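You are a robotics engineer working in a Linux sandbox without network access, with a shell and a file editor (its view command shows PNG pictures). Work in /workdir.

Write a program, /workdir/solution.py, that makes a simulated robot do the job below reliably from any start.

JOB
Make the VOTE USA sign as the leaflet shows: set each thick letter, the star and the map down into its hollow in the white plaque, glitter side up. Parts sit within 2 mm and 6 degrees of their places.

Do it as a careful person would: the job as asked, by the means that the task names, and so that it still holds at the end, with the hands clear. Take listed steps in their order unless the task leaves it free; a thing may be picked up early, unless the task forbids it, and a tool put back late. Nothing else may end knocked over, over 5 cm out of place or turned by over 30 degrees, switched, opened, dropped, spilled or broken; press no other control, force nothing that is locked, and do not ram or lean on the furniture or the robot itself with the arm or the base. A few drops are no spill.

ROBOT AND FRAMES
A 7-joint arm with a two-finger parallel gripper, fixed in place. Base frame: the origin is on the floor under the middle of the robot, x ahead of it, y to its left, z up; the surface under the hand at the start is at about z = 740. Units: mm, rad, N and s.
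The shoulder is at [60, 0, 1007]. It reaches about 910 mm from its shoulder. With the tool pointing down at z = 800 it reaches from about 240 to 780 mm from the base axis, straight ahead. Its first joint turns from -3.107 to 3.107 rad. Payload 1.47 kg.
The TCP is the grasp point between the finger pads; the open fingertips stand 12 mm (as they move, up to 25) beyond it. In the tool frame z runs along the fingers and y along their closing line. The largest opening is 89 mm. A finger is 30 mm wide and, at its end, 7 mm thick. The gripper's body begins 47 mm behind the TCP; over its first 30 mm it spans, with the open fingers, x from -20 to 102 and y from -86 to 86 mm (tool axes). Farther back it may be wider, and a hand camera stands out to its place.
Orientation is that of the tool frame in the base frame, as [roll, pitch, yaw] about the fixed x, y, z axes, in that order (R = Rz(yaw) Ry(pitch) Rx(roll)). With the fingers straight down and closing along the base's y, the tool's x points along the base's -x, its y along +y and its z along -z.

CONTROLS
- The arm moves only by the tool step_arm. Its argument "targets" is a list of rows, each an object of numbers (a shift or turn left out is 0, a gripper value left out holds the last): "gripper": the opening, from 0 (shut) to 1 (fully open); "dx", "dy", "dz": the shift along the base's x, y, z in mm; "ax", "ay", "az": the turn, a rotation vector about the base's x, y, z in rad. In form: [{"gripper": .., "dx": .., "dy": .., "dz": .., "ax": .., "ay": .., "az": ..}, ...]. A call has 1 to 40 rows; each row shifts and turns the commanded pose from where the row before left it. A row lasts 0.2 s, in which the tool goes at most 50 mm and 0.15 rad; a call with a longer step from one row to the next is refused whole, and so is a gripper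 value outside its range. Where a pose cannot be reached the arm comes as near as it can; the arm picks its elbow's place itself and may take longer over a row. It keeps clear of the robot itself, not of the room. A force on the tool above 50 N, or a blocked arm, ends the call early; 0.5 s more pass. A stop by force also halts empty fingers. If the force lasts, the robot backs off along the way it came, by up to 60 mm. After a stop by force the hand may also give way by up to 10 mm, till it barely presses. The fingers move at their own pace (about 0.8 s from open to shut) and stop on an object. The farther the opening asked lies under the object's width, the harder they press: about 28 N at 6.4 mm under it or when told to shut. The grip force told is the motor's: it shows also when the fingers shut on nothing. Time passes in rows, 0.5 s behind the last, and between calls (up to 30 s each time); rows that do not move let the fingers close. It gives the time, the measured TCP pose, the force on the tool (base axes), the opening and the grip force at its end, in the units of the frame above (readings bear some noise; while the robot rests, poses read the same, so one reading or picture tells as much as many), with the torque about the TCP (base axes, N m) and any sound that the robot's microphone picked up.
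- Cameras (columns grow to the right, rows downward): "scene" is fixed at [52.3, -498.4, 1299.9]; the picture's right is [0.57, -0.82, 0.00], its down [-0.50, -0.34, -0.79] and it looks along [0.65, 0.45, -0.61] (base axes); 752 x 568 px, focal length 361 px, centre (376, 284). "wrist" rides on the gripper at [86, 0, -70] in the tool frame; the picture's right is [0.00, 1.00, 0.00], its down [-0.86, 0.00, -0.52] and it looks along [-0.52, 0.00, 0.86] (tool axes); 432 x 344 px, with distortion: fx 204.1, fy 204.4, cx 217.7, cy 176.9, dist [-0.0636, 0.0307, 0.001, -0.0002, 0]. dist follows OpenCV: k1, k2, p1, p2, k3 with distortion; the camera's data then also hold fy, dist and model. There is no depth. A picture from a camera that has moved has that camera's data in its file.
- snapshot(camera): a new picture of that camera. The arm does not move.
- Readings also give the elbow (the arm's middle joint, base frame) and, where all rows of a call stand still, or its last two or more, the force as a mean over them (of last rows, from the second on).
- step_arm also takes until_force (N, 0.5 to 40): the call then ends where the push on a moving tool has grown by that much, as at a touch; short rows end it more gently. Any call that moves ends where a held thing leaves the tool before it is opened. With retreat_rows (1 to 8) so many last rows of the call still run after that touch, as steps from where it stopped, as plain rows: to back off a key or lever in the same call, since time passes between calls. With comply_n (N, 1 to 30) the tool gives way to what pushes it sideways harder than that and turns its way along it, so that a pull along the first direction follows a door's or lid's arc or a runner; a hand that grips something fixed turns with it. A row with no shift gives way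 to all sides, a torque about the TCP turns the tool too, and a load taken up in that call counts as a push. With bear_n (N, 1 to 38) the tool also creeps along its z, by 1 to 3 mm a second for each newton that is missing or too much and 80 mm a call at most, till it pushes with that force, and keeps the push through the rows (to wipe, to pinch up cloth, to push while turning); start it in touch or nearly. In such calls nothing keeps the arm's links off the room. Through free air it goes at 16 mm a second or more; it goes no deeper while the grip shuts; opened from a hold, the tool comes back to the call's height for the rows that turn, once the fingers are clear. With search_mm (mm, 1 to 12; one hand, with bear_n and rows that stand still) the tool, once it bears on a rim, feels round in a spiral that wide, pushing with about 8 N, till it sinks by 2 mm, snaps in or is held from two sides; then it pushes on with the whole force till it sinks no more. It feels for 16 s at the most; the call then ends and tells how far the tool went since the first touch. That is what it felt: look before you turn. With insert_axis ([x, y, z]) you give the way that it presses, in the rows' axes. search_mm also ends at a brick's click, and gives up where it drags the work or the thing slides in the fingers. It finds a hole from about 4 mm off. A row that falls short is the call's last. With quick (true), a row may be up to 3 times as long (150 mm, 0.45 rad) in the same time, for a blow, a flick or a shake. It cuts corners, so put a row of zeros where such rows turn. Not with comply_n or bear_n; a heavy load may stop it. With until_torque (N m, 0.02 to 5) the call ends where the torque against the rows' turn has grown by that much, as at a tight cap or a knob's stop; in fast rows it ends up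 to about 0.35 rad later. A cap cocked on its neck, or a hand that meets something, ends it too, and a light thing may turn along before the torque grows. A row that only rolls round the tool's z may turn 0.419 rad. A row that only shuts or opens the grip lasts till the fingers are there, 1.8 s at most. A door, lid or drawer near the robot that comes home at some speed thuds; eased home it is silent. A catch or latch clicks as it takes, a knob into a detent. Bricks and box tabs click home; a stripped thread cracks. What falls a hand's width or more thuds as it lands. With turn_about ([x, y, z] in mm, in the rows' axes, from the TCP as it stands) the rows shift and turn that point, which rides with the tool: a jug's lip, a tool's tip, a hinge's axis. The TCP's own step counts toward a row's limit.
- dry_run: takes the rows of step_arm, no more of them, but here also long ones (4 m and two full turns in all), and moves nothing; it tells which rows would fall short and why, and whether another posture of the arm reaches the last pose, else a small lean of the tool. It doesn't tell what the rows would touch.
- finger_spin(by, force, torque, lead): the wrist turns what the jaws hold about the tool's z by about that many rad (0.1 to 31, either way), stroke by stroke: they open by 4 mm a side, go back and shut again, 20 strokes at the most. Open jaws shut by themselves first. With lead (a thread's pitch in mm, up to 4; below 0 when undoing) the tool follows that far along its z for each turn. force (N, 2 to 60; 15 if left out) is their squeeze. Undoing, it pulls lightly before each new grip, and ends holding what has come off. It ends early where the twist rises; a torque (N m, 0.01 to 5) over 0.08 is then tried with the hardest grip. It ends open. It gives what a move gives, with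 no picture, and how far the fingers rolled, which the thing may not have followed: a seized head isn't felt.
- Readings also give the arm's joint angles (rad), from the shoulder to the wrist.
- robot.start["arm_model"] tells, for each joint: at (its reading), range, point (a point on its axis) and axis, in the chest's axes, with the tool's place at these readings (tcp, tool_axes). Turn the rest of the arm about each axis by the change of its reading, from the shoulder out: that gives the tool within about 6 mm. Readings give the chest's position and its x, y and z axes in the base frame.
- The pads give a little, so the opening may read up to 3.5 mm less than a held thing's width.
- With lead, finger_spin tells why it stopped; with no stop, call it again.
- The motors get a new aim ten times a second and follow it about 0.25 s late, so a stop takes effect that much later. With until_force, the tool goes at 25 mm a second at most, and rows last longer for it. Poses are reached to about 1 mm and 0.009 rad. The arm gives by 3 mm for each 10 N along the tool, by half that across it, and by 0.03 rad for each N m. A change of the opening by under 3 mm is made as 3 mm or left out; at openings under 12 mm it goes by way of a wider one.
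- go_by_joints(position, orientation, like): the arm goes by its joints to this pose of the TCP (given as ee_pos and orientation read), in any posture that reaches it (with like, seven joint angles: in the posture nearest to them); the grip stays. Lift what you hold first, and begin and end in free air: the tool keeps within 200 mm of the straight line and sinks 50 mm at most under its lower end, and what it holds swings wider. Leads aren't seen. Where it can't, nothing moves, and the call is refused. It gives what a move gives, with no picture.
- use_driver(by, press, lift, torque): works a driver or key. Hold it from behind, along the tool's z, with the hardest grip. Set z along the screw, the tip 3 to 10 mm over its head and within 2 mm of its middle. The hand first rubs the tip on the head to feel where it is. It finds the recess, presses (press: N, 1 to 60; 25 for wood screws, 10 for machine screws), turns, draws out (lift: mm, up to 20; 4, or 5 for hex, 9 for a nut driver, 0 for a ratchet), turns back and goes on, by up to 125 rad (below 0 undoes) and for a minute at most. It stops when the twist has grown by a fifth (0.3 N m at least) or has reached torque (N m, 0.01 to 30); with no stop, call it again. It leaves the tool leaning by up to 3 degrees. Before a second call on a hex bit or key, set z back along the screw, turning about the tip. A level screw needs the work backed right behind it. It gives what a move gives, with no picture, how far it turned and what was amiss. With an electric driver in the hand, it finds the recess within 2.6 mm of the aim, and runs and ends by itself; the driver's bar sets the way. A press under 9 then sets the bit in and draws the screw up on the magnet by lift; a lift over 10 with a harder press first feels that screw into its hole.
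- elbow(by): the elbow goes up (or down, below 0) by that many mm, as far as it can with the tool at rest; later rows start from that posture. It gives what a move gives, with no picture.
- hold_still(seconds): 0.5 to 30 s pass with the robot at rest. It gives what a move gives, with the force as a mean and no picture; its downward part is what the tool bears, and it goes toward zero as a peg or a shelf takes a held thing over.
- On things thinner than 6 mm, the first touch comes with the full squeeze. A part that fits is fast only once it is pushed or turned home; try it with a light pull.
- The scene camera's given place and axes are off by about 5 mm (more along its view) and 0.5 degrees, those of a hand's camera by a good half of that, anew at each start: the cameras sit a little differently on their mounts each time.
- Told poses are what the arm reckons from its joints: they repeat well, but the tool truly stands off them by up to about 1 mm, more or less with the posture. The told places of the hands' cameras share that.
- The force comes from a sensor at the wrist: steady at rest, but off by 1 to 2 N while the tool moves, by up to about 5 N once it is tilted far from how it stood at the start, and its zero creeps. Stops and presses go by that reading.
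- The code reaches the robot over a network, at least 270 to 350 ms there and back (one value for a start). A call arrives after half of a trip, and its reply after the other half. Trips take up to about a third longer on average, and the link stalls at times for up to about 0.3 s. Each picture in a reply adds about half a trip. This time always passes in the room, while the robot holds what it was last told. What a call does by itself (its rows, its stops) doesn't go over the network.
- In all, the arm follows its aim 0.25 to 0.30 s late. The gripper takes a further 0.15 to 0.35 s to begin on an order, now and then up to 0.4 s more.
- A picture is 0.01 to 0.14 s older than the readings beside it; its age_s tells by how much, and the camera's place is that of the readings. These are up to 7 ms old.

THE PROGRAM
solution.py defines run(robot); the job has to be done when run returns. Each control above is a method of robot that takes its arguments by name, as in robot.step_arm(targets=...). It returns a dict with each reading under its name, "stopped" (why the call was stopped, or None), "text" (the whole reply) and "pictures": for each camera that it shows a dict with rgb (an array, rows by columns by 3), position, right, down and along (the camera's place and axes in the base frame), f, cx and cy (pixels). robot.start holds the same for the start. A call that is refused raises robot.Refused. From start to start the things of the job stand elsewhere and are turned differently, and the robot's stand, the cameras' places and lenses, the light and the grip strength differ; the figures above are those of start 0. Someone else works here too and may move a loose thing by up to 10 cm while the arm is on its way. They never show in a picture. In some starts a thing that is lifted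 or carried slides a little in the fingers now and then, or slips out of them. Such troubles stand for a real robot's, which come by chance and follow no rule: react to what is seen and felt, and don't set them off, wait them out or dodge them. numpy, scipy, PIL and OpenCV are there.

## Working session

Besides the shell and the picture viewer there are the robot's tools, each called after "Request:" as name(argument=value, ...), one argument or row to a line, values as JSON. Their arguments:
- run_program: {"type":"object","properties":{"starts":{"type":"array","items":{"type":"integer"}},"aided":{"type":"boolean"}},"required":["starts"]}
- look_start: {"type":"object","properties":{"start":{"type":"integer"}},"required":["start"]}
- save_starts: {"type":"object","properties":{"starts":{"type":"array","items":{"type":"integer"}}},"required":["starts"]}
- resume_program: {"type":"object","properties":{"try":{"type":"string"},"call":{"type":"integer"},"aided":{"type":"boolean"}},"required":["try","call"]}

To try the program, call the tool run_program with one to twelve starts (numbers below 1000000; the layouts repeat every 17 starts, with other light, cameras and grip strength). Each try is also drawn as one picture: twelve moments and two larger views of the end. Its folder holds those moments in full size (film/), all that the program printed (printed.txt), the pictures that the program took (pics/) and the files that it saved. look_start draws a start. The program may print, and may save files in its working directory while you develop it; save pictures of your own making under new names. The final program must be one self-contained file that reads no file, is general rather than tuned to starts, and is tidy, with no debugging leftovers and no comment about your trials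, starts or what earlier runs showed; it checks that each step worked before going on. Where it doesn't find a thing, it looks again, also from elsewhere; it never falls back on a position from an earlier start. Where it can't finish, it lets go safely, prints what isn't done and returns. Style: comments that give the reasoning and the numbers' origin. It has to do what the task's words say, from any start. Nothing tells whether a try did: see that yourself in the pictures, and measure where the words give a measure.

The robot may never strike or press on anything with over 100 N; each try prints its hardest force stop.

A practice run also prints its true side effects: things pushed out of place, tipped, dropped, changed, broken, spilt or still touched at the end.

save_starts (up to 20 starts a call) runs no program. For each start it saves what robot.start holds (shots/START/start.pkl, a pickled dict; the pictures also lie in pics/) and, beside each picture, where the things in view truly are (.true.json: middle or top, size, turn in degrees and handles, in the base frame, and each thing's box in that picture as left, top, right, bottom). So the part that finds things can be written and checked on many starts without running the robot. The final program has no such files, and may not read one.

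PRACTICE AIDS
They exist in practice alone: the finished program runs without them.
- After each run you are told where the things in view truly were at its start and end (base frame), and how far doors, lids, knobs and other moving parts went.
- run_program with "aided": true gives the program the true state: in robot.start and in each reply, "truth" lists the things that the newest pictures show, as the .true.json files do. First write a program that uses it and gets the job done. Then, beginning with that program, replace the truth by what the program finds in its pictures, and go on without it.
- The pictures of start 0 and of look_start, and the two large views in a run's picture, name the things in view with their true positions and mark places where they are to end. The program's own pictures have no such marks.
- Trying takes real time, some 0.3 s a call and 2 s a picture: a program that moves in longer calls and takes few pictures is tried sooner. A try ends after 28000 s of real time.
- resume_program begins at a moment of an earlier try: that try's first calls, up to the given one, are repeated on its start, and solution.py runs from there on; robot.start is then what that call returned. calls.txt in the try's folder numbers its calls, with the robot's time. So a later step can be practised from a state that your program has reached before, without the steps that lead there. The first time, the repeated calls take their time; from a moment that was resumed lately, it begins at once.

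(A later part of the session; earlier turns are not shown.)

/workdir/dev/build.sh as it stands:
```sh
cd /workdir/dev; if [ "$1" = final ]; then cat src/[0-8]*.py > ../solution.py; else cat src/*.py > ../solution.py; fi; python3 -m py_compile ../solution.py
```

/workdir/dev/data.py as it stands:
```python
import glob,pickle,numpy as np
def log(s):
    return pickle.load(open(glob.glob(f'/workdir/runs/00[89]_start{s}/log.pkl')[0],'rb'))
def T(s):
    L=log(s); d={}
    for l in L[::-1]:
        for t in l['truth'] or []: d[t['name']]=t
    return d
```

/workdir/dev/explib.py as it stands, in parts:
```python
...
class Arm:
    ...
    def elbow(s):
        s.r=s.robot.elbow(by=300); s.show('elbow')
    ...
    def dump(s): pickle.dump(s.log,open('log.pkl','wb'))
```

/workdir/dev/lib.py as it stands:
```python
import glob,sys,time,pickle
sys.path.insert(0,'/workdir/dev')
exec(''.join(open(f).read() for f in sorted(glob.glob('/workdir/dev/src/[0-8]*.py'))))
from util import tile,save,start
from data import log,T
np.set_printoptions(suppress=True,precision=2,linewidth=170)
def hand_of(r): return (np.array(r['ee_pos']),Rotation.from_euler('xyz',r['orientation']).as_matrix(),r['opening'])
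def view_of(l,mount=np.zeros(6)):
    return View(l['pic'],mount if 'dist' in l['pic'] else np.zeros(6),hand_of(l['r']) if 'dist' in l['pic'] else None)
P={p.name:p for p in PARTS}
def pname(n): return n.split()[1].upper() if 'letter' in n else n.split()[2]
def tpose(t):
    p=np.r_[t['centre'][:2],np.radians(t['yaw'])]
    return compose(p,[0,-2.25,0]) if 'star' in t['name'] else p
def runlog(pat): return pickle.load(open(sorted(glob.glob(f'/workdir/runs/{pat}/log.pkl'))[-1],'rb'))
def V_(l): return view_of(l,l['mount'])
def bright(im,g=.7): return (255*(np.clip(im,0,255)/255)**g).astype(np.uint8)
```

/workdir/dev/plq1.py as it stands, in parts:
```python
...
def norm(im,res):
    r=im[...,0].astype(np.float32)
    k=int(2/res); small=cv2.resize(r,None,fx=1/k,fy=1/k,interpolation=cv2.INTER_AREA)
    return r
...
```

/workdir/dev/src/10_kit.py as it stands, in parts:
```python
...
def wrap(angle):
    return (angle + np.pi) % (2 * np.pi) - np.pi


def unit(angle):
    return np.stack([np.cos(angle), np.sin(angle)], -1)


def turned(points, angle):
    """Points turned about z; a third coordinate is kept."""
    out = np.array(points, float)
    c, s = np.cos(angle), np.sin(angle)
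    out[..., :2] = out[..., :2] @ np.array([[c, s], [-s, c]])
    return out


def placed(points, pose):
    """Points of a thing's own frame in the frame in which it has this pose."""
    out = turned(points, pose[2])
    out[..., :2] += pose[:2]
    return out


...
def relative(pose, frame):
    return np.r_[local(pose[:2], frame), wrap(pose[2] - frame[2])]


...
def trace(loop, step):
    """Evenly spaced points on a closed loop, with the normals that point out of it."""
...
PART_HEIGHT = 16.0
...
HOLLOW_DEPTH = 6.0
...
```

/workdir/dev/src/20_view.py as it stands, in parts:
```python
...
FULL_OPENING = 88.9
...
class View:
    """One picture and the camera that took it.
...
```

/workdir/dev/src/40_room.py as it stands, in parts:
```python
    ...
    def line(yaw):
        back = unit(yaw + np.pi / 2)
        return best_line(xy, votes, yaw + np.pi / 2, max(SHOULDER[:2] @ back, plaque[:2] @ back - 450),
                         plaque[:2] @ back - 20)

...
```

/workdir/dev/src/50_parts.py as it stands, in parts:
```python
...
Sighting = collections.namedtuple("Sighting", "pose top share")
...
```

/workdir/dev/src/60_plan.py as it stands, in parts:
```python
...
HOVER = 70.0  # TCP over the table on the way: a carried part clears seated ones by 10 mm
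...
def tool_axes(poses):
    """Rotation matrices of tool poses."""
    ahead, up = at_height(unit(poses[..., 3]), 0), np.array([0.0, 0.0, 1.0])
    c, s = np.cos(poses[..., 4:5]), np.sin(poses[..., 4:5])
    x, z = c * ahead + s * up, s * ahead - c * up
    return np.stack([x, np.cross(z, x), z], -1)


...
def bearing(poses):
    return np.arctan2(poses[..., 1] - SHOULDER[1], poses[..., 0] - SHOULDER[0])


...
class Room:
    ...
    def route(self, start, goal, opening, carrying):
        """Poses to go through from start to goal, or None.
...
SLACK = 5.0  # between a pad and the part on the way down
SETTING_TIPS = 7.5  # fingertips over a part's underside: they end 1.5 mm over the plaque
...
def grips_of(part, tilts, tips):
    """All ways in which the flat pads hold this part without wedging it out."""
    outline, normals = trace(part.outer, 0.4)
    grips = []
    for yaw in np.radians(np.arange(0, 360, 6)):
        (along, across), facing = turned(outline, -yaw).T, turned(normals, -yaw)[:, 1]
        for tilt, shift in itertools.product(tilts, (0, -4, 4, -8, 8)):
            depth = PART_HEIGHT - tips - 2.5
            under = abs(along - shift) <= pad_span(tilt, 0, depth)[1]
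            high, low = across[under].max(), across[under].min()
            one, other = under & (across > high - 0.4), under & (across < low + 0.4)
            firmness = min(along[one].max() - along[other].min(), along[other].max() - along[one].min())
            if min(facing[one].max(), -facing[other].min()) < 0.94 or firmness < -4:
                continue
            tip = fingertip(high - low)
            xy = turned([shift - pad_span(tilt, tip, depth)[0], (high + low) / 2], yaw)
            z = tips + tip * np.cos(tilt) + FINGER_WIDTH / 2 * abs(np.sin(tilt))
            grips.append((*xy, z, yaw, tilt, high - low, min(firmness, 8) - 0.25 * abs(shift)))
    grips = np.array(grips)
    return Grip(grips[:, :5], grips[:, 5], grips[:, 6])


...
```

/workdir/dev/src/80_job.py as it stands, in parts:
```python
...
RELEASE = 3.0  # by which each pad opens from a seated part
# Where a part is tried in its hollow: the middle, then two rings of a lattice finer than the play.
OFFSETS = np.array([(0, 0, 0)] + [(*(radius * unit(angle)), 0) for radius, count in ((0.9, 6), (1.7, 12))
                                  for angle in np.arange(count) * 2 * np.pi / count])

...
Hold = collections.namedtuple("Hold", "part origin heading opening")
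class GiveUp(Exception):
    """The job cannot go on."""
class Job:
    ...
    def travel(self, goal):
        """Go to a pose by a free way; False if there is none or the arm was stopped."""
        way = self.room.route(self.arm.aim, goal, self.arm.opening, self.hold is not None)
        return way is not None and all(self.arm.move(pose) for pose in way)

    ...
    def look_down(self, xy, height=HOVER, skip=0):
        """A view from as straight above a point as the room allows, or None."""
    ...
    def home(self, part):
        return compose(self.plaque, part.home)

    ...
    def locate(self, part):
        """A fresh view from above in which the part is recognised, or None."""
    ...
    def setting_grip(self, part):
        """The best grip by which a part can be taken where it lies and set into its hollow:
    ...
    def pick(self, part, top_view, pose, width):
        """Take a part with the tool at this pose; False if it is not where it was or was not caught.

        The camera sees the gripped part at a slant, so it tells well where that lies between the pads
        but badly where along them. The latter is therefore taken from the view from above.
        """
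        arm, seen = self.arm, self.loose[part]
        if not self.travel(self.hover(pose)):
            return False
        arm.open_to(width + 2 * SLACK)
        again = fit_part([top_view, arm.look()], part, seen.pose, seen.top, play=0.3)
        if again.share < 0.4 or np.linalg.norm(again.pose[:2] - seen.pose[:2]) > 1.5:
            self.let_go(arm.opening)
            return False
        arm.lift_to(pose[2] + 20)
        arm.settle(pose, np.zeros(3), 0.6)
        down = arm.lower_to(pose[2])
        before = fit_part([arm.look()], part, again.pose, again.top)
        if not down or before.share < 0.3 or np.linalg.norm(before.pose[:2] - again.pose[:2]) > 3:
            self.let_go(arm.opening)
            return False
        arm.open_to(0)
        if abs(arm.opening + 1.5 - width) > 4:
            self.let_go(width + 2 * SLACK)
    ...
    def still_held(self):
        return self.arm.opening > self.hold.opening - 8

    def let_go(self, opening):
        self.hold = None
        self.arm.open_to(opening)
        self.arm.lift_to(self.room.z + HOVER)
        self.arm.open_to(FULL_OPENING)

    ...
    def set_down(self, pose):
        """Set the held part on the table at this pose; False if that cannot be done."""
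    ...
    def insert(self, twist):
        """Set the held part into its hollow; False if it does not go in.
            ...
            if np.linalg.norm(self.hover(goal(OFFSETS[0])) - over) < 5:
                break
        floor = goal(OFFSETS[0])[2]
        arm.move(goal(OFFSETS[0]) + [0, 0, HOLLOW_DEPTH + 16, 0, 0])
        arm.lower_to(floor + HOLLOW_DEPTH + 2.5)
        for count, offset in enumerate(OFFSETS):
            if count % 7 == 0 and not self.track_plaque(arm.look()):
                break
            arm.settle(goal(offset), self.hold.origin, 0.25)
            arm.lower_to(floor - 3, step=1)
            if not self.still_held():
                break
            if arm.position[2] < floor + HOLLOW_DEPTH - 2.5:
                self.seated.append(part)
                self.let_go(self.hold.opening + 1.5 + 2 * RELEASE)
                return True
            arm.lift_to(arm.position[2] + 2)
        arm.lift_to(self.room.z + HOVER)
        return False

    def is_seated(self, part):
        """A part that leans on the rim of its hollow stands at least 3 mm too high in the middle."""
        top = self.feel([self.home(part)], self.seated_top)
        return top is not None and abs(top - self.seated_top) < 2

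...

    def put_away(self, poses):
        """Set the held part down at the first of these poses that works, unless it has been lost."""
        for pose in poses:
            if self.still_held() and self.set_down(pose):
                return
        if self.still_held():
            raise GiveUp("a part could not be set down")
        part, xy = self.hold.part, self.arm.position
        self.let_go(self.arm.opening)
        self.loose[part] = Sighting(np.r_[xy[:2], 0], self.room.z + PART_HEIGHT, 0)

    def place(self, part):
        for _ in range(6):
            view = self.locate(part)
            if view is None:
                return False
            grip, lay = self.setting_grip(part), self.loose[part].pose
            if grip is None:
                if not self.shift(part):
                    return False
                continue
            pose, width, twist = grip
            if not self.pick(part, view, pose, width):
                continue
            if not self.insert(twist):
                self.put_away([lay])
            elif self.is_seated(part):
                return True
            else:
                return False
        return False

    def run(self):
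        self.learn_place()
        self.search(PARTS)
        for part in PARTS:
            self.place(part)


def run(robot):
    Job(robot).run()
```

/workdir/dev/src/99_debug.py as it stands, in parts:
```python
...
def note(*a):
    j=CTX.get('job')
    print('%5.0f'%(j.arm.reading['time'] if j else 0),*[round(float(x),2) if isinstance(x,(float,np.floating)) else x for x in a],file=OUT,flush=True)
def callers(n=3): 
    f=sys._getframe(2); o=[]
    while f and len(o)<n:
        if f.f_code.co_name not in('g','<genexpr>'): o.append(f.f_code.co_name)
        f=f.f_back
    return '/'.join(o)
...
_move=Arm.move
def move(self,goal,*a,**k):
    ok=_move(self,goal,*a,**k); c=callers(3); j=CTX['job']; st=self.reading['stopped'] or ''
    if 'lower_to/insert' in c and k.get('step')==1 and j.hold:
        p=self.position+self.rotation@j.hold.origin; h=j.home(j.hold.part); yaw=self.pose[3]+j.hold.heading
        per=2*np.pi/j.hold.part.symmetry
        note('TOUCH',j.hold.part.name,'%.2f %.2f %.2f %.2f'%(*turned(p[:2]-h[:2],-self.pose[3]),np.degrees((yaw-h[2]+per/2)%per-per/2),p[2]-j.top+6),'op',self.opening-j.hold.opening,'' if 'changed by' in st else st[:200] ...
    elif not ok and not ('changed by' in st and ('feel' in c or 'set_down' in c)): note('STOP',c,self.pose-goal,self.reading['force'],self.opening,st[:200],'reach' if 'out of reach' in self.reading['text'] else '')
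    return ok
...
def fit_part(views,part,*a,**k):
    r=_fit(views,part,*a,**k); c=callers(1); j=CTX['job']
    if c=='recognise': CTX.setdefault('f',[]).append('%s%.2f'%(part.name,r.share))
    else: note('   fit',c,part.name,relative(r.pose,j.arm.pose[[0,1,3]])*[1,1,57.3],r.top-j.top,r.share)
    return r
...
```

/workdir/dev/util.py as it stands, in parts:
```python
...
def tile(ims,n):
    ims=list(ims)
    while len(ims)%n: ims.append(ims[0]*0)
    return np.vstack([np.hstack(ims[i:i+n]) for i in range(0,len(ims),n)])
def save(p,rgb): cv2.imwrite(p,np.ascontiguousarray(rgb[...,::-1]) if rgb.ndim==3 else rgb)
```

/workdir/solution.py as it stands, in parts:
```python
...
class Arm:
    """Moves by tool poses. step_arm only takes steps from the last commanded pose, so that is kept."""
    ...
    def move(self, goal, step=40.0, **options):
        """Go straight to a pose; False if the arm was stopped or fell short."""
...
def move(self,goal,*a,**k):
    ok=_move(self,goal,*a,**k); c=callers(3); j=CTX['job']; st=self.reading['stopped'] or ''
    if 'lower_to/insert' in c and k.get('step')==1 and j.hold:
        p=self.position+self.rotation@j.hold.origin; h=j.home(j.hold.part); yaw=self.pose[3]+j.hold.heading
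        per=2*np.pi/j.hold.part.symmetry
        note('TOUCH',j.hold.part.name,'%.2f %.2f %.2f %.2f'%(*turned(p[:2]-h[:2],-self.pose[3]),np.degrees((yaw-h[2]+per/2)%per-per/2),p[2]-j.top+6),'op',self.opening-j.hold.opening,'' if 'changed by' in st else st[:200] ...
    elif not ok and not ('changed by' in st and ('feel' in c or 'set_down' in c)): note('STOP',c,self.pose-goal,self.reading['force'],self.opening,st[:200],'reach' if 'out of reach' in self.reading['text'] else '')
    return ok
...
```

```bash
cd /workdir/runs; for r in 011_start29 011_start17; do echo == $r; grep -E 'fit|pick .* (True|False)|insert (True|False)' $r/notes.txt | grep -v '#' | sed -e 's/ \+/ /g' -e 's/^ [0-9]* //' -e 's/fit pick //' | awk '/^insert/{print " -> "$2; next} /^pick/{ if ($3=="False") print "  MISS"; next} {printf "%s | ", $0}'; done; grep recognise 011_start17/notes.txt | cut -c1-150 | head -12
```

```text
== 011_start29
V [0.54 0.78 0.16] -2.06 0.38 |   MISS
V [ 0.99 0.49 -0.04] -1.74 0.82 | V [ 0.13 -0.65 -0.06] -1.74 0.87 | V [ 0.1 -0.64 -0.53] -1.74 0.92 |  -> True
O [-0.91 -0.96 90.06] -2.21 0.92 | O [-0.31 -0.17 90.06] -2.21 0.87 | O [-0.13 -0.49 90.06] -2.21 0.88 |  -> True
T [ 1.07 -1.89 0.35] -1.81 0.93 | T [-0.78 0.38 0. ] -1.81 0.9 | T [-0.69 -0.21 -0.24] -1.81 0.95 |  -> True
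E [-1.46 -1.8 0.17] -1.91 0.7 | E [-0.17 0.09 -0.46] -1.9 0.87 | E [ 0.21 -0.46 -0.24] -1.9 0.88 |  -> False
E [-0.37 0.6 0.08] -1.93 0.81 | E [-0.62 0.78 0.22] -1.93 0.9 | E [-0.35 -0.02 0.07] -1.93 0.85 |  -> True
U [ 0.36 -0.42 -0.15] -1.93 0.95 | U [-0.1 0.77 0.21] -1.93 0.94 | U [ 0.01 -0.59 0.92] -1.93 0.96 |  -> True
S [0.66 1.1 6.26] -1.88 0.9 | S [0.05 0.53 6.67] -1.88 0.9 | S [0.31 0.4 7.04] -1.88 0.87 |  -> True
A [ -2.28 0.08 179.95] -1.95 0.89 | A [ -0.18 0.12 -179.54] -1.95 0.82 | A [ -0.16 -0.31 -178.49] -1.95 0.84 |  -> False
A [ -1.85 -0.35 -179.71] -2.15 0.88 | A [ 0.2 0.29 179.92] -2.15 0.87 | A [ 0.69 -0.33 -177.78] -2.15 0.84 |  -> False
A [ -0. 0.31 -179.93] -2.28 0.84 | A [ -0.21 0.01 179.57] -2.28 0.87 | A [ 0.21 -0.26 -179.04] -2.28 0.81 |  -> True
star [ -0.94 2.69 -36.14] -1.87 0.78 | star [ -0.56 2.61 -35.99] -1.87 0.8 | star [ -0.6 3.22 -35.57] -1.87 0.81 |  -> False
star [ 1.13 -2.8 -143.8 ] -1.82 0.65 | star [ -0.55 -2.56 -142.52] -1.82 0.5 | star [ -0.61 -2.59 -144. ] -1.82 0.59 |  -> True
map [ 0.87 -2.53 -155.96] -1.68 0.73 | map [ -0.64 -1.05 -156. ] -1.68 0.74 | map [ -0.6 -1.03 -155.21] -1.68 0.65 |  -> False
map [ 2.41 -2.16 -156.02] -1.8 0.78 | map [ -0.04 -2.02 -156. ] -1.8 0.73 | map [ -0.26 -1.67 -156.57] -1.8 0.6 |  -> True
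== 011_start17
V [ -0.62 0.59 -179.85] -1.66 0.93 | V [ -0.02 -0.34 -179.39] -1.66 0.92 | V [ -0.08 0.24 -179.34] -1.66 0.91 |  -> False
V [ -1.48 0.74 -179.24] -1.95 0.94 | V [ 0.26 0.57 -179.45] -1.95 0.92 | V [ 0.07 0.55 -179.18] -1.95 0.92 |  -> True
O [ 1.32 -1.09 -29.68] -1.8 0.79 | O [ 0.45 0.61 -30.2 ] -1.8 0.84 | O [ 0.5 0.51 -30.2 ] -1.8 0.87 |  -> True
T [ 4.84 -1.77 0.48] -2.05 0.89 | T [4.87 0.73 0.76] -2.05 0.83 | T [4.77 0.54 0.41] -2.05 0.86 |  -> True
E [ 0.5 -1.15 -179.55] -2.26 0.92 | E [ -0.32 -0.18 179.37] -2.26 0.77 | E [ -0.57 0.62 179.81] -2.26 0.84 |  -> True
U [ 3.14 -1.72 -179.64] -2.15 0.89 | U [ 3.14 1.33 179.8 ] -2.15 0.77 | U [ 3.16 1.5 179.15] -2.15 0.72 |  -> False
U [ 3.39 -0.77 -179.98] -2.15 0.93 | U [ 4. 1.23 179.92] -2.15 0.76 | U [ 4.15 1.29 179.33] -2.15 0.76 |  -> True
S [0.56 0.54 6.42] -1.88 0.94 | S [ 0.62 -0.16 7.23] -1.88 0.85 | S [0.6 0. 6.4] -1.88 0.83 |  -> True
A [ -1.48 -0.84 -179.84] -1.6 0.95 | A [ 0.28 0.37 -179.99] -1.6 0.93 | A [ 0.51 -0.37 -179.44] -1.6 0.93 |  -> True
star [-0.81 3.6 36.26] -1.75 0.66 | star [-0.17 2.69 36.88] -1.75 0.68 | star [-0.37 2.34 36.34] -1.75 0.66 |  -> True
map [-2.69 2.86 0.15] -1.75 0.84 | map [-0.63 3.13 0.28] -1.75 0.75 | map [-0.51 3.06 0.21] -1.75 0.68 |  -> True
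   82    recognise (2, 'V0.97 O0.49 T0.64 E0.96 U0.49 S0.60 A0.48 star0.44 map0.95')
   86    recognise (6, 'V0.97 O0.61 T0.62 E0.53 U0.57 S0.99 A0.53 star0.50 map0.71')
   90    recognise (3, 'V0.38 O0.64 T0.65 E0.54 U0.95 S0.97 A0.24 star0.43 map0.30')
   95    recognise (4, 'V0.26 O0.98 T0.97 E0.51 U0.43 S0.99 A0.47 star0.39 map0.90')
   99    recognise (1, 'V0.54 O0.97 T0.62 E0.28 U0.43 S0.52 A0.99 star0.81 map0.90')
  104    recognise (1, 'V0.97 T0.55 E0.27 U0.37 S0.29 A0.42 map0.23')
  350    recognise (0, 'V0.94 T0.51 E0.27 U0.35 S0.33 A0.47 map0.24')
  439    recognise (1, 'O0.99 T0.40 E0.23 U0.41 S0.44 A0.35 map0.13')
  508    recognise (1, 'T0.99 E0.50 U0.55 S0.27 A0.44 map0.28')
  558    recognise (0, 'E0.97 U0.46 S0.45 A0.44 star0.25 map0.23')
  611    recognise (1, 'U0.98 S0.44 A0.21 star0.27 map0.26')
  844    recognise (1, 'U0.98 S0.44 A0.23 star0.26 map0.23')
```

```bash
cd /workdir/dev; cat src/[0-7]*.py > ../solution.py; cat >> ../solution.py <<'E'

import pickle
def run(robot):
    arm=Arm(robot); R=[]
    arm.move(np.r_[420,200,900,0.9,0]); robot.elbow(by=300)
    def rec(tag):
        r=arm.reading; R.append((tag,arm.aim.copy(),arm.pose,np.array(r['joint angles']),np.array(r['orientation'])))
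    for tag,d,n in [('x+',[.25,0,0,0,0],14),('x-',[-.25,0,0,0,0],14),('z-',[0,0,-.5,0,0],14),('z+',[0,0,.5,0,0],14),('y+',[0,.25,0,0,0],14),('y-',[0,-.25,0,0,0],14),('r+',[0,0,0,.002,0],12),('r-',[0,0,0,-.002,0],12)]:
        for i in range(n):
            arm.move(arm.aim+d); rec(tag)
    base=arm.aim.copy(); rng=np.random.default_rng(0)
    for i in range(10):
        arm.move(base+np.r_[rng.normal(0,5,3),0,0]); arm.move(base); rec('back')
    for i in range(4):
        arm.reading=robot.hold_still(seconds=1); rec('hold')
    pickle.dump(R,open('q.pkl','wb'))
E
```

```text
(no output)
```

Request:
run_program(
  starts=[17],
  aided=true,
)

```text
start 17: the program ran to its end; ended at 178 s after 134 calls; force stops 0; side effects: none; picture: runs/012_start17/film.png
truly, at the start (base frame, mm): sign plaque middle [398.0, 309.0, 749.0], turned -52.0 degrees; thick v letter middle [659.0, -3.0, 748.0], turned -31.0 degrees; thick o letter middle [530.0, 152.0, 748.0], turned 130.0 degrees; thick t letter middle [591.0, 190.0, 748.0], turned 27.0 degrees; thick e letter middle [551.0, -65.0, 748.0], turned -162.0 degrees; thick u letter middle [783.0, 148.0, 748.0], turned -157.0 degrees; thick s letter middle [668.0, 120.0, 748.0], turned -48.0 degrees; thick a letter middle [376.0, 149.0, 748.0], turned 105.0 degrees; thick red star middle [443.0, 60.0, 748.0], turned 103.0 degrees; thick glitter map inlay middle [566.0, 54.0, 748.0], turned -50.0 degrees
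truly, at the end (base frame, mm): sign plaque middle [398.0, 309.0, 749.0], turned -52.0 degrees; thick v letter middle [659.0, -3.0, 748.0], turned -31.0 degrees; thick o letter middle [530.0, 152.0, 748.0], turned 130.0 degrees; thick t letter middle [591.0, 190.0, 748.0], turned 27.0 degrees; thick e letter middle [551.0, -65.0, 748.0], turned -162.0 degrees; thick u letter middle [783.0, 148.0, 748.0], turned -157.0 degrees; thick s letter middle [668.0, 120.0, 748.0], turned -48.0 degrees; thick a letter middle [376.0, 149.0, 748.0], turned 105.0 degrees; thick red star middle [443.0, 60.0, 748.0], turned 103.0 degrees; thick glitter map inlay middle [566.0, 54.0, 748.0], turned -50.0 degrees; sign leaflet middle [602.0, 382.0, 873.0], turned -45.0 degrees
```

```bash
cd /workdir; python3 - <<'E'
import pickle,numpy as np
np.set_printoptions(suppress=True,precision=2,linewidth=200)
R=pickle.load(open('runs/012_start17/q.pkl','rb'))
a0=R[0][1]; j0=R[0][3]; last=None
for tag,aim,pose,j,o in R:
    dj=np.round((j-j0)*1000).astype(int)
    key=(tag,tuple(dj))
    if key!=last or tag in('back',): print(tag,((aim-a0)*[1,1,1,57.3,57.3])[:4],((pose-a0)*[1,1,1,57.3,57.3]),dj)
    last=key
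E
```

```text
x+ [0. 0. 0. 0.] [-0.65  0.1  -1.1   0.06 -0.23] [0 0 0 0 0 0 0]
x+ [0.5 0.  0.  0. ] [ 0.45 -0.3  -0.9   0.06 -0.23] [-1  1 -2 -2  2  0 -4]
x+ [0.75 0.   0.   0.  ] [ 0.45 -0.2  -0.9   0.06 -0.23] [ 0  1 -2 -2  2  0 -4]
x+ [1.75 0.   0.   0.  ] [ 1.75  0.3  -0.9   0.06 -0.23] [ 0  7 -4 -7  7  0 -9]
x+ [2. 0. 0. 0.] [ 1.75  0.3  -0.9   0.06 -0.23] [ 0  7 -4 -7  7  0 -7]
x+ [2.5 0.  0.  0. ] [ 1.75  0.3  -0.9   0.06 -0.23] [ 0  7 -4 -7  7  0 -9]
x+ [3. 0. 0. 0.] [ 1.75  0.3  -0.9   0.06 -0.23] [ 0  7 -4 -7  7  0 -7]
x+ [3.25 0.   0.   0.  ] [ 2.45 -0.1  -0.9   0.06 -0.23] [ -1  10  -5  -9   9   0 -11]
x- [3. 0. 0. 0.] [ 2.45  0.   -0.9   0.06 -0.23] [ -1  10  -5  -9   9   0 -11]
x- [2.75 0.   0.   0.  ] [ 1.45  0.3  -0.6   0.06 -0.23] [-1  7 -2 -7  7  0 -9]
x- [2.5 0.  0.  0. ] [ 1.55  0.2  -0.6   0.06 -0.23] [-1  7 -4 -7  7  0 -9]
x- [1.25 0.   0.   0.  ] [ 0.55  0.9  -0.8   0.06 -0.23] [ 0  5  0 -4  5  0 -6]
x- [1. 0. 0. 0.] [ 0.55  0.9  -0.8   0.06 -0.23] [-1  5 -2 -4  5  0 -6]
x- [0.75 0.   0.   0.  ] [ 0.35 -0.3  -0.9   0.06 -0.23] [-1  1  0 -2  2  0 -4]
x- [0. 0. 0. 0.] [-0.45  0.2  -0.8   0.06 -0.23] [-1  0  2  0  2  0  0]
x- [-0.25  0.    0.    0.  ] [-0.45  0.2  -0.8   0.06 -0.23] [-1  0  2  0  2  0 -2]
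z- [-0.25  0.   -0.5   0.  ] [-0.45  0.2  -0.8   0.06 -0.23] [-1  0  2  0  2  0 -2]
z- [-0.25  0.   -1.    0.  ] [-0.75  0.   -2.    0.06 -0.23] [-1  1  0  2  2 -3 -2]
z- [-0.25  0.   -2.    0.  ] [-0.75  0.1  -2.9   0.06 -0.23] [-1  3  0  3  4 -5 -4]
z- [-0.25  0.   -3.    0.  ] [-0.55  0.2  -4.1   0.06 -0.23] [-1  5  0  5  5 -9 -6]
z- [-0.25  0.   -3.5   0.  ] [-0.45  0.2  -4.    0.06 -0.23] [-1  5  0  5  5 -9 -4]
z- [-0.25  0.   -4.    0.  ] [-0.75  0.2  -5.1   0.06 -0.23] [ -1   8   0   7   7 -12  -6]
z- [-0.25  0.   -5.    0.  ] [-0.55  0.1  -6.    0.06 -0.23] [ -1  10   0   7   9 -16  -7]
z- [-0.25  0.   -6.    0.  ] [-0.55  0.1  -7.2   0.06 -0.23] [ -1  12   0   9   9 -19  -9]
z- [-0.25  0.   -7.    0.  ] [-0.55  0.2  -8.1   0.06 -0.23] [ -3  14   0  10  10 -21  -9]
z+ [-0.25  0.   -6.5   0.  ] [-0.35  0.5  -6.9   0.06 -0.23] [ -3  12   0   9   9 -19  -9]
z+ [-0.25  0.   -5.5   0.  ] [-0.65  0.3  -5.8   0.06 -0.23] [ -3  10   0   7   9 -16  -7]
z+ [-0.25  0.   -4.5   0.  ] [-0.75  0.2  -4.9   0.06 -0.23] [ -3   8   2   5   7 -12  -6]
z+ [-0.25  0.   -4.    0.  ] [-0.75  0.2  -5.    0.06 -0.23] [ -3   8   2   7   7 -12  -6]
z+ [-0.25  0.   -3.5   0.  ] [-0.55  0.1  -3.7   0.06 -0.23] [-5  5  2  5  5 -9 -6]
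z+ [-0.25  0.   -3.    0.  ] [-0.55  0.1  -3.8   0.06 -0.23] [-5  7  2  5  5 -9 -6]
z+ [-0.25  0.   -2.5   0.  ] [-0.45  0.2  -2.7   0.06 -0.23] [-5  3  3  3  4 -5 -4]
z+ [-0.25  0.   -1.5   0.  ] [-0.55  0.1  -2.    0.06 -0.23] [-5  1  3  2  4 -2 -4]
z+ [-0.25  0.   -0.5   0.  ] [-0.35  0.1  -0.9   0.06 -0.23] [-5  0  5  0  2  0 -2]
y+ [-0.25  0.25  0.    0.  ] [-0.45  0.1  -1.    0.06 -0.23] [-5  0  5  0  2  0 -2]
y+ [-0.25  1.    0.    0.  ] [ 0.05  0.9  -0.8   0.06 -0.23] [-5  3  5 -4  5  0 -2]
y+ [-0.25  1.25  0.    0.  ] [-0.05  0.9  -0.8   0.06 -0.23] [-5  3  5 -2  5  0 -2]
y+ [-0.25  2.    0.    0.  ] [-1.05  1.7  -1.    0.06 -0.23] [-5  1  7  0  4  0  0]
y+ [-0.25  2.25  0.    0.  ] [-0.45  2.4  -0.8   0.06 -0.23] [-3  5  7 -4  5  0  0]
y- [-0.25  3.25  0.    0.  ] [-0.45  2.4  -0.8   0.06 -0.23] [-3  5  7 -4  5  0  0]
y- [-0.25  1.75  0.    0.  ] [-1.15  1.4  -0.8   0.06 -0.23] [-5  1  7  0  4  0  0]
y- [-0.25  1.    0.    0.  ] [-0.15  1.   -0.9   0.06 -0.23] [-5  3  5 -2  5  0 -4]
y- [-0.25  0.25  0.    0.  ] [-0.45  0.4  -0.9   0.06 -0.23] [-7  0  5  0  2  0 -2]
r+ [-0.25  0.    0.    0.11] [-0.45  0.4  -0.9   0.06 -0.23] [-7  0  5  0  2  0 -2]
r+ [-0.25  0.    0.    0.34] [-0.45  0.4  -0.9   0.52 -0.17] [ -7   0   5   0   2   0 -11]
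r+ [-0.25  0.    0.    0.92] [-0.45  0.4  -0.9   1.09 -0.23] [ -7   0   5   0   2   0 -20]
r+ [-0.25  0.    0.    1.38] [-0.45  0.4  -0.9   1.55 -0.17] [ -7   0   5   0   2   0 -28]
r- [-0.25  0.    0.    1.26] [-0.45  0.4  -0.9   1.55 -0.17] [ -7   0   5   0   2   0 -28]
r- [-0.25  0.    0.    1.15] [-0.45  0.4  -0.9   1.03 -0.17] [ -7   0   5   0   2   0 -20]
r- [-0.25  0.    0.    0.57] [-0.45  0.4  -0.9   0.52 -0.23] [ -8   0   7   0   2   0 -11]
r- [-0.25  0.    0.    0.11] [-0.45  0.4  -0.9  -0.   -0.23] [-8  0  9  0  2  0 -2]
back [-0.25  0.    0.    0.  ] [-0.85 -0.3  -0.9  -0.   -0.29] [-12  -2  10   2   2   2  -2]
back [-0.25  0.    0.    0.  ] [-0.65  0.   -0.7  -0.   -0.29] [-12  -2  12   2   2   2  -2]
back [-0.25  0.    0.    0.  ] [-0.35  0.3  -1.   -0.   -0.23] [-15   1  14   0   5   0  -4]
back [-0.25  0.    0.    0.  ] [-0.25  0.   -0.1  -0.   -0.29] [ 61  -7 -60  -2 -12   5   8]
back [-0.25  0.    0.    0.  ] [-0.35  0.3  -0.4  -0.   -0.29] [ 54  -7 -54  -2 -10   4   8]
back [-0.25  0.    0.    0.  ] [-0.75  0.3  -0.4  -0.   -0.23] [ 53  -7 -51   0 -10   4   8]
back [-0.25  0.    0.    0.  ] [-0.85  0.8  -1.3  -0.   -0.23] [ 51  -6 -49   0  -9   0   8]
back [-0.25  0.    0.    0.  ] [-0.55 -0.3  -0.9  -0.   -0.23] [ 46  -7 -46   2 -10   2   7]
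back [-0.25  0.    0.    0.  ] [-0.35 -0.2  -1.   -0.   -0.23] [ 44  -6 -44   0  -9   2   5]
back [-0.25  0.    0.    0.  ] [-0.85 -0.3  -0.6  -0.   -0.23] [ 40  -7 -42   0 -10   2   7]
hold [-0.25  0.    0.    0.  ] [-0.95 -0.4  -0.6  -0.   -0.23] [ 40  -7 -40   2 -10   2   7]
```

```bash
cd /workdir/dev; cat > t9.py <<'E'
from lib import *
ims=[]
for run,name in (('011_start17','V'),('011_start17','U'),('011_start29','A')):
    L=runlog(run)
    idx=[i for i,l in enumerate(L) if l['hold'] and l['hold'][0]==name]
    i=idx[0]
    for j in (i-1,i,i+1,i+2,i+3):
        l=L[j]; print(j,l['tag'],l['r']['ee_pos'],l['r']['opening'],[ (t['centre'],t['yaw'],t['tilt']) for t in l['truth'] if 'thick' in t['name'] and pname(t['name'])==name])
        ims.append(cv2.resize(bright(l['pic']['rgb'])[160:280,150:290],None,fx=2.4,fy=2.4,interpolation=cv2.INTER_CUBIC))
save('a.png',tile(ims,5))
E
python3 t9.py
```

```text
24 pick/place/run [658.2, -2.6, 771.1] 40.0 [([659.0, -3.0, 748.0], -31.0, 0)]
25 insert/place/run [361.5, 407.5, 809.0] 40.0 [([359.0, 411.0, 784.0], -52.0, 1)]
26 insert/place/run [361.9, 408.0, 791.2] 40.0 [([359.0, 411.0, 766.0], -53.0, 1)]
27 insert/place/run [362.8, 407.2, 793.2] 40.0 [([360.0, 411.0, 768.0], -53.0, 1)]
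28 insert/place/run [361.2, 409.1, 793.3] 40.0 [([359.0, 412.0, 768.0], -52.0, 1)]
56 pick/place/run [779.7, 146.7, 774.3] 40.0 [([783.0, 148.0, 748.0], -157.0, 0)]
57 insert/place/run [316.7, 366.1, 810.7] 40.0 [([314.0, 369.0, 784.0], -52.0, 0)]
58 insert/place/run [316.0, 366.4, 795.3] 40.0 [([314.0, 369.0, 769.0], -52.0, 0)]
59 insert/place/run [315.2, 364.0, 796.5] 40.0 [([311.0, 369.0, 768.0], -52.0, 0)]
60 insert/place/run [315.6, 365.8, 796.5] 40.0 [([312.0, 371.0, 768.0], -53.0, 0)]
75 pick/place/run [399.2, -436.6, 771.4] 39.9 [([400.0, -437.0, 748.0], 139.0, 0)]
76 insert/place/run [413.6, -65.2, 809.7] 39.9 [([415.0, -66.0, 784.0], -92.0, 4)]
77 insert/place/run [413.9, -65.7, 792.7] 39.9 [([415.0, -67.0, 767.0], -92.0, 4)]
78 insert/place/run [411.3, -65.3, 788.7] 39.9 [([412.0, -66.0, 763.0], -92.0, 4)]
79 insert/place/run [409.8, -64.2, 789.6] 39.9 [([411.0, -65.0, 763.0], -92.0, 4)]
```

View /workdir/dev/a.png

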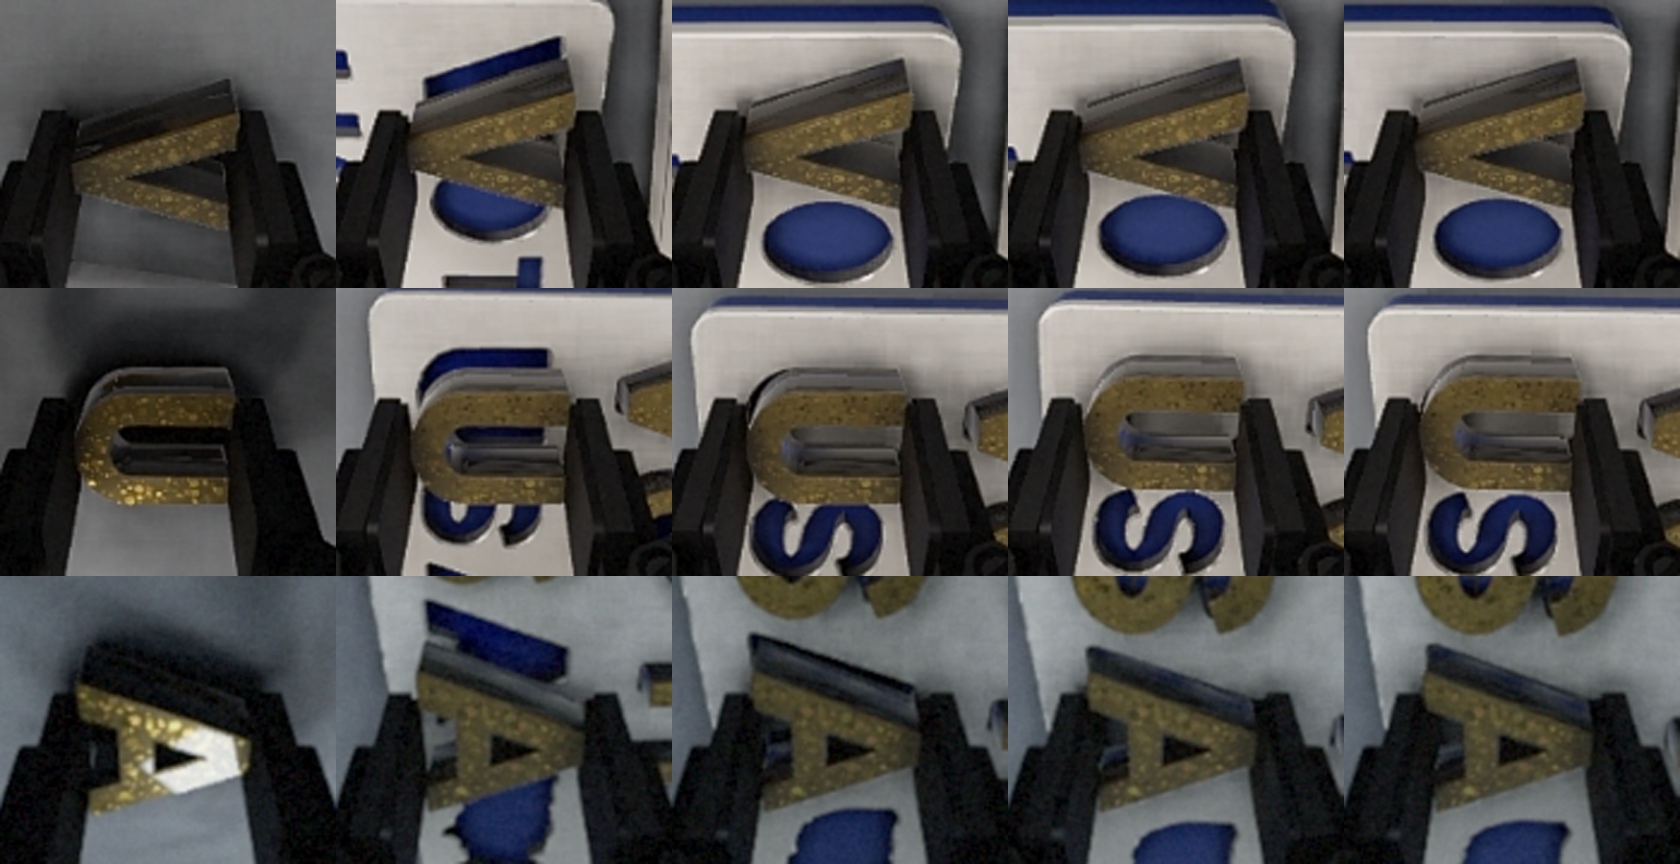

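```bash
cd /workdir/dev; cat > t12.py <<'E'
from lib import *
for name in ('map','S','star','U'):
    part=P[name]; outline,normals=trace(part.outer,.2)
    print(name)
    for shift in (0,):
      W=[]
      for d in np.arange(0,180,.5):
        a,c=turned(outline,-np.radians(d)).T; u=abs(a-shift)<=15; hi,lo=c[u].max(),c[u].min()
        one,oth=u&(c>hi-.25),u&(c<lo+.25); W.append((d,hi-lo,a[one].min(),a[one].max(),a[oth].min(),a[oth].max()))
      W=np.array(W); w=W[:,1]
      for i in range(len(W)):
        if w[i]<=w[(np.arange(-6,7)+i)%len(W)].min(): print('  ',W[i])
    g=grips_of(part,(0.,),SETTING_TIPS); k=(g.firmness>3)&(g.tool[:,3]<np.pi-.01)
    print(np.c_[g.tool[k][:,:2],np.degrees(g.tool[k][:,3]),g.width[k],g.firmness[k]][:14] if name=='map' else sorted(set(np.degrees(g.tool[k][:,3]).round())))
E
python3 t12.py
```

```text
map
   [ 80.    66.02   6.99  11.13 -14.98  14.88]
   [104.    70.89   4.03  13.37   9.83  12.04]
   [156.5   40.59  -9.79  13.72  -8.89  -4.37]
   [164.    40.73  -7.9   -5.55  -9.35   1.12]
[[  0.    -3.1    0.    41.57   4.81]
 [ -4.    -3.1    0.    41.57   3.81]
 [  4.    -3.1    0.    41.57   3.81]
 [ -3.03  -3.7   84.    64.9    7.  ]
 [  3.15   1.02 108.    71.05   6.29]
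 [  1.92   4.83 108.    71.05   5.29]
 [  0.68   8.63 108.    71.05   4.29]
 [  3.79   1.69 114.    70.84   3.32]
 [ -0.54  -1.2  156.    40.58   6.74]
 [ -4.19   0.42 156.    40.57   5.74]
 [ -0.64  -1.98 162.    40.71   4.91]
 [ -4.45  -0.74 162.    40.71   3.91]]
S
   [12.5  41.68 -4.76  2.27 -1.84  3.53]
   [34.   41.87 -2.25  4.18 -3.32  1.62]
   [ 88.5   33.12  -9.97  11.01 -10.12  10.67]
   [153.5   42.04  -1.82   3.33  -2.91   1.64]
   [174.    41.12  -4.4    4.56  -2.79   2.19]
   [179.    41.13  -4.42   1.96  -3.58   4.57]
[np.float64(0.0), np.float64(6.0), np.float64(12.0), np.float64(18.0), np.float64(24.0), np.float64(30.0), np.float64(36.0), np.float64(138.0), np.float64(144.0), np.float64(150.0), np.float64(156.0), np.float64(162.0), np.float64(168.0), np.float64(174.0)]
star
   [  0.    42.72  -0.39   0.29 -13.94  13.94]
   [ 36.    42.74 -13.88  13.93  -0.35   0.33]
   [ 72.    42.73  -0.37   0.31 -13.88  13.93]
   [108.    42.73 -13.88  13.93  -0.37   0.31]
   [144.    42.75  -0.35   0.33 -13.89  13.89]
[np.float64(0.0), np.float64(6.0), np.float64(30.0), np.float64(36.0), np.float64(42.0), np.float64(66.0), np.float64(72.0), np.float64(78.0), np.float64(102.0), np.float64(108.0), np.float64(114.0), np.float64(144.0), np.float64(150.0), np.float64(174.0)]
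U
   [  0.    40.1  -14.92  14.9   -2.57   2.59]
   [90.   33.   -7.2  14.98 -7.17 14.8 ]
[np.float64(0.0), np.float64(90.0)]
```

```bash
cd /workdir/dev; cat > src/70_arm.py <<'E'


# ---------------------------------------------------------------- the arm

TOUCH = 3.5  # N; the force reading is off by up to 2 N while the tool moves
COARSE = 0.75  # the arm rounds its aim to steps of 1 mm and 0.009 rad, so it may miss by this much


class Slipped(Exception):
    """The held part has left the fingers."""


class Arm:
    """Moves by tool poses. step_arm only takes steps from the last commanded pose, so that is kept."""

    def __init__(self, robot):
        self.robot, self.reading = robot, robot.start
        self.mount = np.zeros(6)
        self.lean = np.zeros(3)  # a small turn on top of the aim, see settle
        self.gripped = None  # the opening at which a part is held
        # The last joint tells on which side of its stop the wrist is.
        self.aim = np.r_[0, 0, 0, bearing(self.position) - self.reading["joint angles"][6], 0]
        self.aim, self.aim_axes = self.pose, self.rotation
        told = robot.start["pictures"]["wrist"]["position"]
        self.camera = (np.asarray(told) - self.position) @ self.rotation

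    @property
    def position(self):
        return np.array(self.reading["ee_pos"], float)

    @property
    def rotation(self):
        return Rotation.from_euler("xyz", self.reading["orientation"]).as_matrix()

    @property
    def opening(self):
        return self.reading["opening"]

    @property
    def pose(self):
        axes = self.rotation
        yaw = np.arctan2(axes[0, 1], -axes[1, 1])
        return np.r_[self.position, self.aim[3] + wrap(yaw - self.aim[3]), np.arcsin(axes[2, 0])]

    def leaning_axes(self, pose):
        return Rotation.from_rotvec(self.lean).as_matrix() @ tool_axes(pose)

    def move(self, goal, step=40.0, **options):
        """Go straight to a pose; False if the arm was stopped or fell short."""
        goal = np.array(goal, float)
        change = goal - self.aim
        count = int(max(np.linalg.norm(change[:3]) / step, np.linalg.norm(change[3:]) / 0.13)) + 1
        rows = []
        for pose in np.linspace(self.aim, goal, count + 1)[1:]:
            axes = self.leaning_axes(pose)
            turn = Rotation.from_matrix(axes @ self.aim_axes.T).as_rotvec()
            rows.append(dict(zip(("dx", "dy", "dz", "ax", "ay", "az"),
                                 map(float, np.r_[pose[:3] - self.aim[:3], turn]))))
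            self.aim, self.aim_axes = pose, axes
        rows.append({})  # the arm follows its aim late
        for first in range(0, len(rows), 40):
            self.reading = self.robot.step_arm(targets=rows[first:first + 40], **options)
            short = self.reading["stopped"] or "out of reach" in self.reading["text"]
            if short:  # the commanded pose is now where the tool got to
                self.aim, self.aim_axes = self.pose, self.rotation
            if self.gripped and (self.opening < self.gripped - 8 or "left the tool" in str(short)):
                raise Slipped
            if short:
                return False
        return True

    def lift_to(self, z):
        return self.move(np.r_[self.aim[:2], z, self.aim[3:]], step=15)

    def lower_to(self, z, step=2.0):
        """Go down gently; False if something was touched before."""
        aim = self.aim
        if self.move(np.r_[aim[:2], z, aim[3:]], step=step, until_force=TOUCH):
            return True
        # After a touch the commanded pose stays on the rows' line.
        self.aim, self.aim_axes = np.r_[aim[:2], self.position[2], aim[3:]], self.leaning_axes(aim)
        return False

    def settle(self, goal, point=None):
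        """Bring x, y and yaw to the goal's, as nearly as the arm's steps allow.

        A point well beyond the TCP can be placed between the steps, by leaning the tool by a degree
        at most: one step of turn moves the underside of a held part by only 0.3 mm.
        """
        fine = point is not None
        point = point if fine else np.zeros(3)
        for _ in range(8):
            lever = self.rotation @ point
            miss = (goal[:3] + tool_axes(goal) @ point - self.position - lever) * [1, 1, 0]
            turn = goal[3] - self.pose[3]
            turn = turn if abs(turn) > 0.0055 else 0
            if np.linalg.norm(miss) < (0.25 if fine else COARSE) and not turn:
                return
            miss += np.cross(self.lean, lever) * [1, 1, 0]  # as it would be without the lean
            if np.linalg.norm(miss) > COARSE:
                self.lean, shift = np.zeros(3), 0.8 * miss
            else:
                self.lean, shift = np.cross(lever, miss) / max(lever @ lever, 1), np.zeros(3)
            if not self.move(self.aim + np.r_[shift, turn, 0]):
                return

    def open_to(self, opening):
        self.gripped = None
        self.reading = self.robot.step_arm(targets=[{"gripper": float(min(opening / FULL_OPENING, 1))}])

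    def grip(self):
        self.open_to(0)
        self.gripped = self.opening

    def look(self):
        picture = self.robot.snapshot(camera="wrist")["pictures"]["wrist"]
        return View(picture, self.mount, (self.position, self.rotation, self.opening))
E
python3 - <<'E'
s=open('/workdir/dev/src/80_job.py').read()
def rep(a,b):
    global s
    assert s.count(a)==1,(s.count(a),a)
    s=s.replace(a,b)
rep('''        way = self.room.route(self.arm.aim, goal, self.arm.opening, self.hold is not None)
        return way is not None and all(self.arm.move(pose) for pose in way)''','''        arm, carrying = self.arm, self.hold is not None
        arm.lean = np.zeros(3)
        way = self.room.route(arm.aim, goal, arm.opening, carrying)
        return way is not None and all(arm.move(pose, step=20 if carrying else 40) for pose in way)''')
rep('''(0, 0, 0)] + [(*(radius * unit(angle)), 0) for radius, count in ((0.9, 6), (1.7, 12))
                                  for angle in np.arange(count) * 2 * np.pi / count])''','''(0, 0, 0)] + [(*(radius * unit(np.radians(angle + start))), 0)
                                  for radius, start in ((0.7, 0), (1.3, 30))
                                  for angle in (0, 180, 60, 240, 120, 300)])''')
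a=s.index('        arm.settle(pose, np.zeros(3), 0.6)'); b=s.index('    def let_go')
s=s[:a]+'''        arm.settle(pose)
        down = arm.lower_to(pose[2])
        close = fit_part([arm.look()], part, again.pose, again.top)
        if not down or close.share < 0.3 or np.linalg.norm(close.pose[:2] - again.pose[:2]) > 3:
            self.let_go(arm.opening)
            return False
        arm.grip()
        if abs(arm.opening + 1.5 - width) > 4:
            self.let_go(width + 2 * SLACK)
            return False
        level = arm.pose[[0, 1, 3]]
        found, planned = relative(again.pose, level), relative(seen.pose, pose[[0, 1, 3]])
        origin = np.r_[placed([found[0], planned[1]], level), seen.top - PART_HEIGHT]
        heading = planned[2] + wrap(found[2] - planned[2]) / 2
        self.hold = Hold(part, (origin - arm.position) @ arm.rotation, heading, arm.opening)
        del self.loose[part]
        arm.lift_to(self.room.z + HOVER)
        return True

'''+s[b:]
rep('''        The camera sees the gripped part at a slant, so it tells well where that lies between the pads
        but badly where along them. The latter is therefore taken from the view from above.
''','''        The pads centre the part and partly square it. Where it lies along them is taken from the
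        view from above, since the camera sees a gripped part only at a slant.
''')
rep('''            arm.settle(goal(offset), self.hold.origin, 0.25)
            arm.lower_to(floor - 3, step=1)
            if not self.still_held():
                break
            if arm.position[2] < floor + HOLLOW_DEPTH - 2.5:
                self.seated.append(part)
                self.let_go(self.hold.opening + 1.5 + 2 * RELEASE)
                return True
            arm.lift_to(arm.position[2] + 2)
''','''            arm.settle(goal(offset), self.hold.origin)
            arm.lower_to(floor - 3, step=1)
            over_rim = arm.position[2] - floor - HOLLOW_DEPTH
            if over_rim < -2.5:
                self.seated.append(part)
                self.let_go(self.hold.opening + 1.5 + 2 * RELEASE)
                return True
            if abs(over_rim) > 1.5:  # the part has slid in the fingers and has to be taken anew
                break
            arm.lift_to(arm.position[2] + 2)
''')
a=s.index('    def put_away'); b=s.index('    def run(self)')
s=s[:a]+'''    def put_away(self, poses):
        """Set the held part down at the first of these poses that works."""
        if not any(self.set_down(pose) for pose in poses):
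            raise GiveUp("a part could not be set down")

    def attempt(self, part):
        """Bring a part one step nearer to its hollow; False if nothing can be done for it."""
        view = self.locate(part)
        if view is None:
            return False
        grip, lay = self.setting_grip(part), self.loose[part].pose
        if grip is None:
            return self.shift(part)
        pose, width, twist = grip
        if self.pick(part, view, pose, width):
            if not self.insert(twist):
                self.put_away([lay])
            elif not self.is_seated(part):
                self.seated.remove(part)
                self.after_loss(part, self.home(part))
        return True

    def after_loss(self, part, xy):
        for k in range(3):
            self.look_down(xy, 110, 3 * k)
        self.loose[part] = Sighting(np.r_[xy[:2], 0], self.room.z + PART_HEIGHT, 0)

    def place(self, part):
        for _ in range(10):
            try:
                if not self.attempt(part):
                    return False
            except Slipped:
                lost, xy = self.hold.part, self.arm.position
                self.let_go(self.arm.opening)
                self.after_loss(lost, xy)
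            if part in self.seated:
                return True
        return False

'''+s[b:]
open('/workdir/dev/src/80_job.py','w').write(s)
s=open('/workdir/dev/src/60_plan.py').read()
rep('''            one, other = under & (across > high - 0.4), under & (across < low + 0.4)
            firmness = min(along[one].max() - along[other].min(), along[other].max() - along[one].min())
            if min(facing[one].max(), -facing[other].min()) < 0.94 or firmness < -4:
                continue
''','''            one = under & (across > high - 0.4) & (facing > 0.92)
            other = under & (across < low + 0.4) & (facing < -0.92)
            if not (one.any() and other.any()):
                continue
            firmness = min(along[one].max() - along[other].min(), along[other].max() - along[one].min())
            if firmness < -4:
                continue
''')
open('/workdir/dev/src/60_plan.py','w').write(s)
s=open('/workdir/dev/src/99_debug.py').read()
rep("    ok=_move(self,goal,*a,**k); c=callers(3); j=CTX['job']; st=self.reading['stopped'] or ''","""    c=callers(3); j=CTX['job']; CTX['n']=CTX.get('n',0)+c.startswith('settle')
    try: ok=_move(self,goal,*a,**k)
    except Slipped:
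        note('SLIP',j.hold and j.hold.part.name,c,self.pose,self.opening,self.reading['stopped']); raise
    st=self.reading['stopped'] or ''""")
rep("'op',self.opening-j.hold.opening,","CTX.pop('n',0),")
open('/workdir/dev/src/99_debug.py','w').write(s)
E
sh build.sh; python3 t12.py | tail -32 | grep -v '^   \['; cat > sum.sh <<'E'
cd /workdir/runs; for r in $1; do echo "== $r"; grep -E 'TOUCH|STOP|SLIP|Error|insert False|is_seated .* False|place .* False|shift |END|pick .* False|travel False|locate|track_plaque|set_down False|rescue' $r/notes.txt | grep -v '#' | cut -c1-170 | awk '{ if ($2=="TOUCH") printf "%s(%s %s z%.0f n%s) ", $3,$4,$5,$7,$8; else if ($2=="STOP"||$2=="SLIP"||$2=="END") {printf "\n   %s\n",$0} else printf "[%s %s %s] ",$2,$3,$4 }'; done
E
```

```text
[[  0.    -3.1    0.    41.57   4.81]
 [ -4.    -3.1    0.    41.57   3.81]
 [  4.    -3.1    0.    41.57   3.81]
 [ -3.03  -3.7   84.    64.9    5.9 ]
 [  3.15   1.02 108.    71.05   5.96]
 [  1.92   4.83 108.    71.05   4.96]
 [  0.68   8.63 108.    71.05   3.96]
 [ -0.54  -1.2  156.    40.58   6.74]
 [ -4.19   0.42 156.    40.57   5.74]
 [ -0.64  -1.98 162.    40.71   3.78]]
S
[np.float64(0.0), np.float64(6.0), np.float64(12.0), np.float64(18.0), np.float64(24.0), np.float64(30.0), np.float64(36.0), np.float64(138.0), np.float64(144.0), np.float64(150.0), np.float64(156.0), np.float64(162.0), np.float64(168.0), np.float64(174.0)]
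star
[np.float64(0.0), np.float64(36.0), np.float64(72.0), np.float64(108.0), np.float64(144.0)]
U
[np.float64(0.0), np.float64(90.0)]
```

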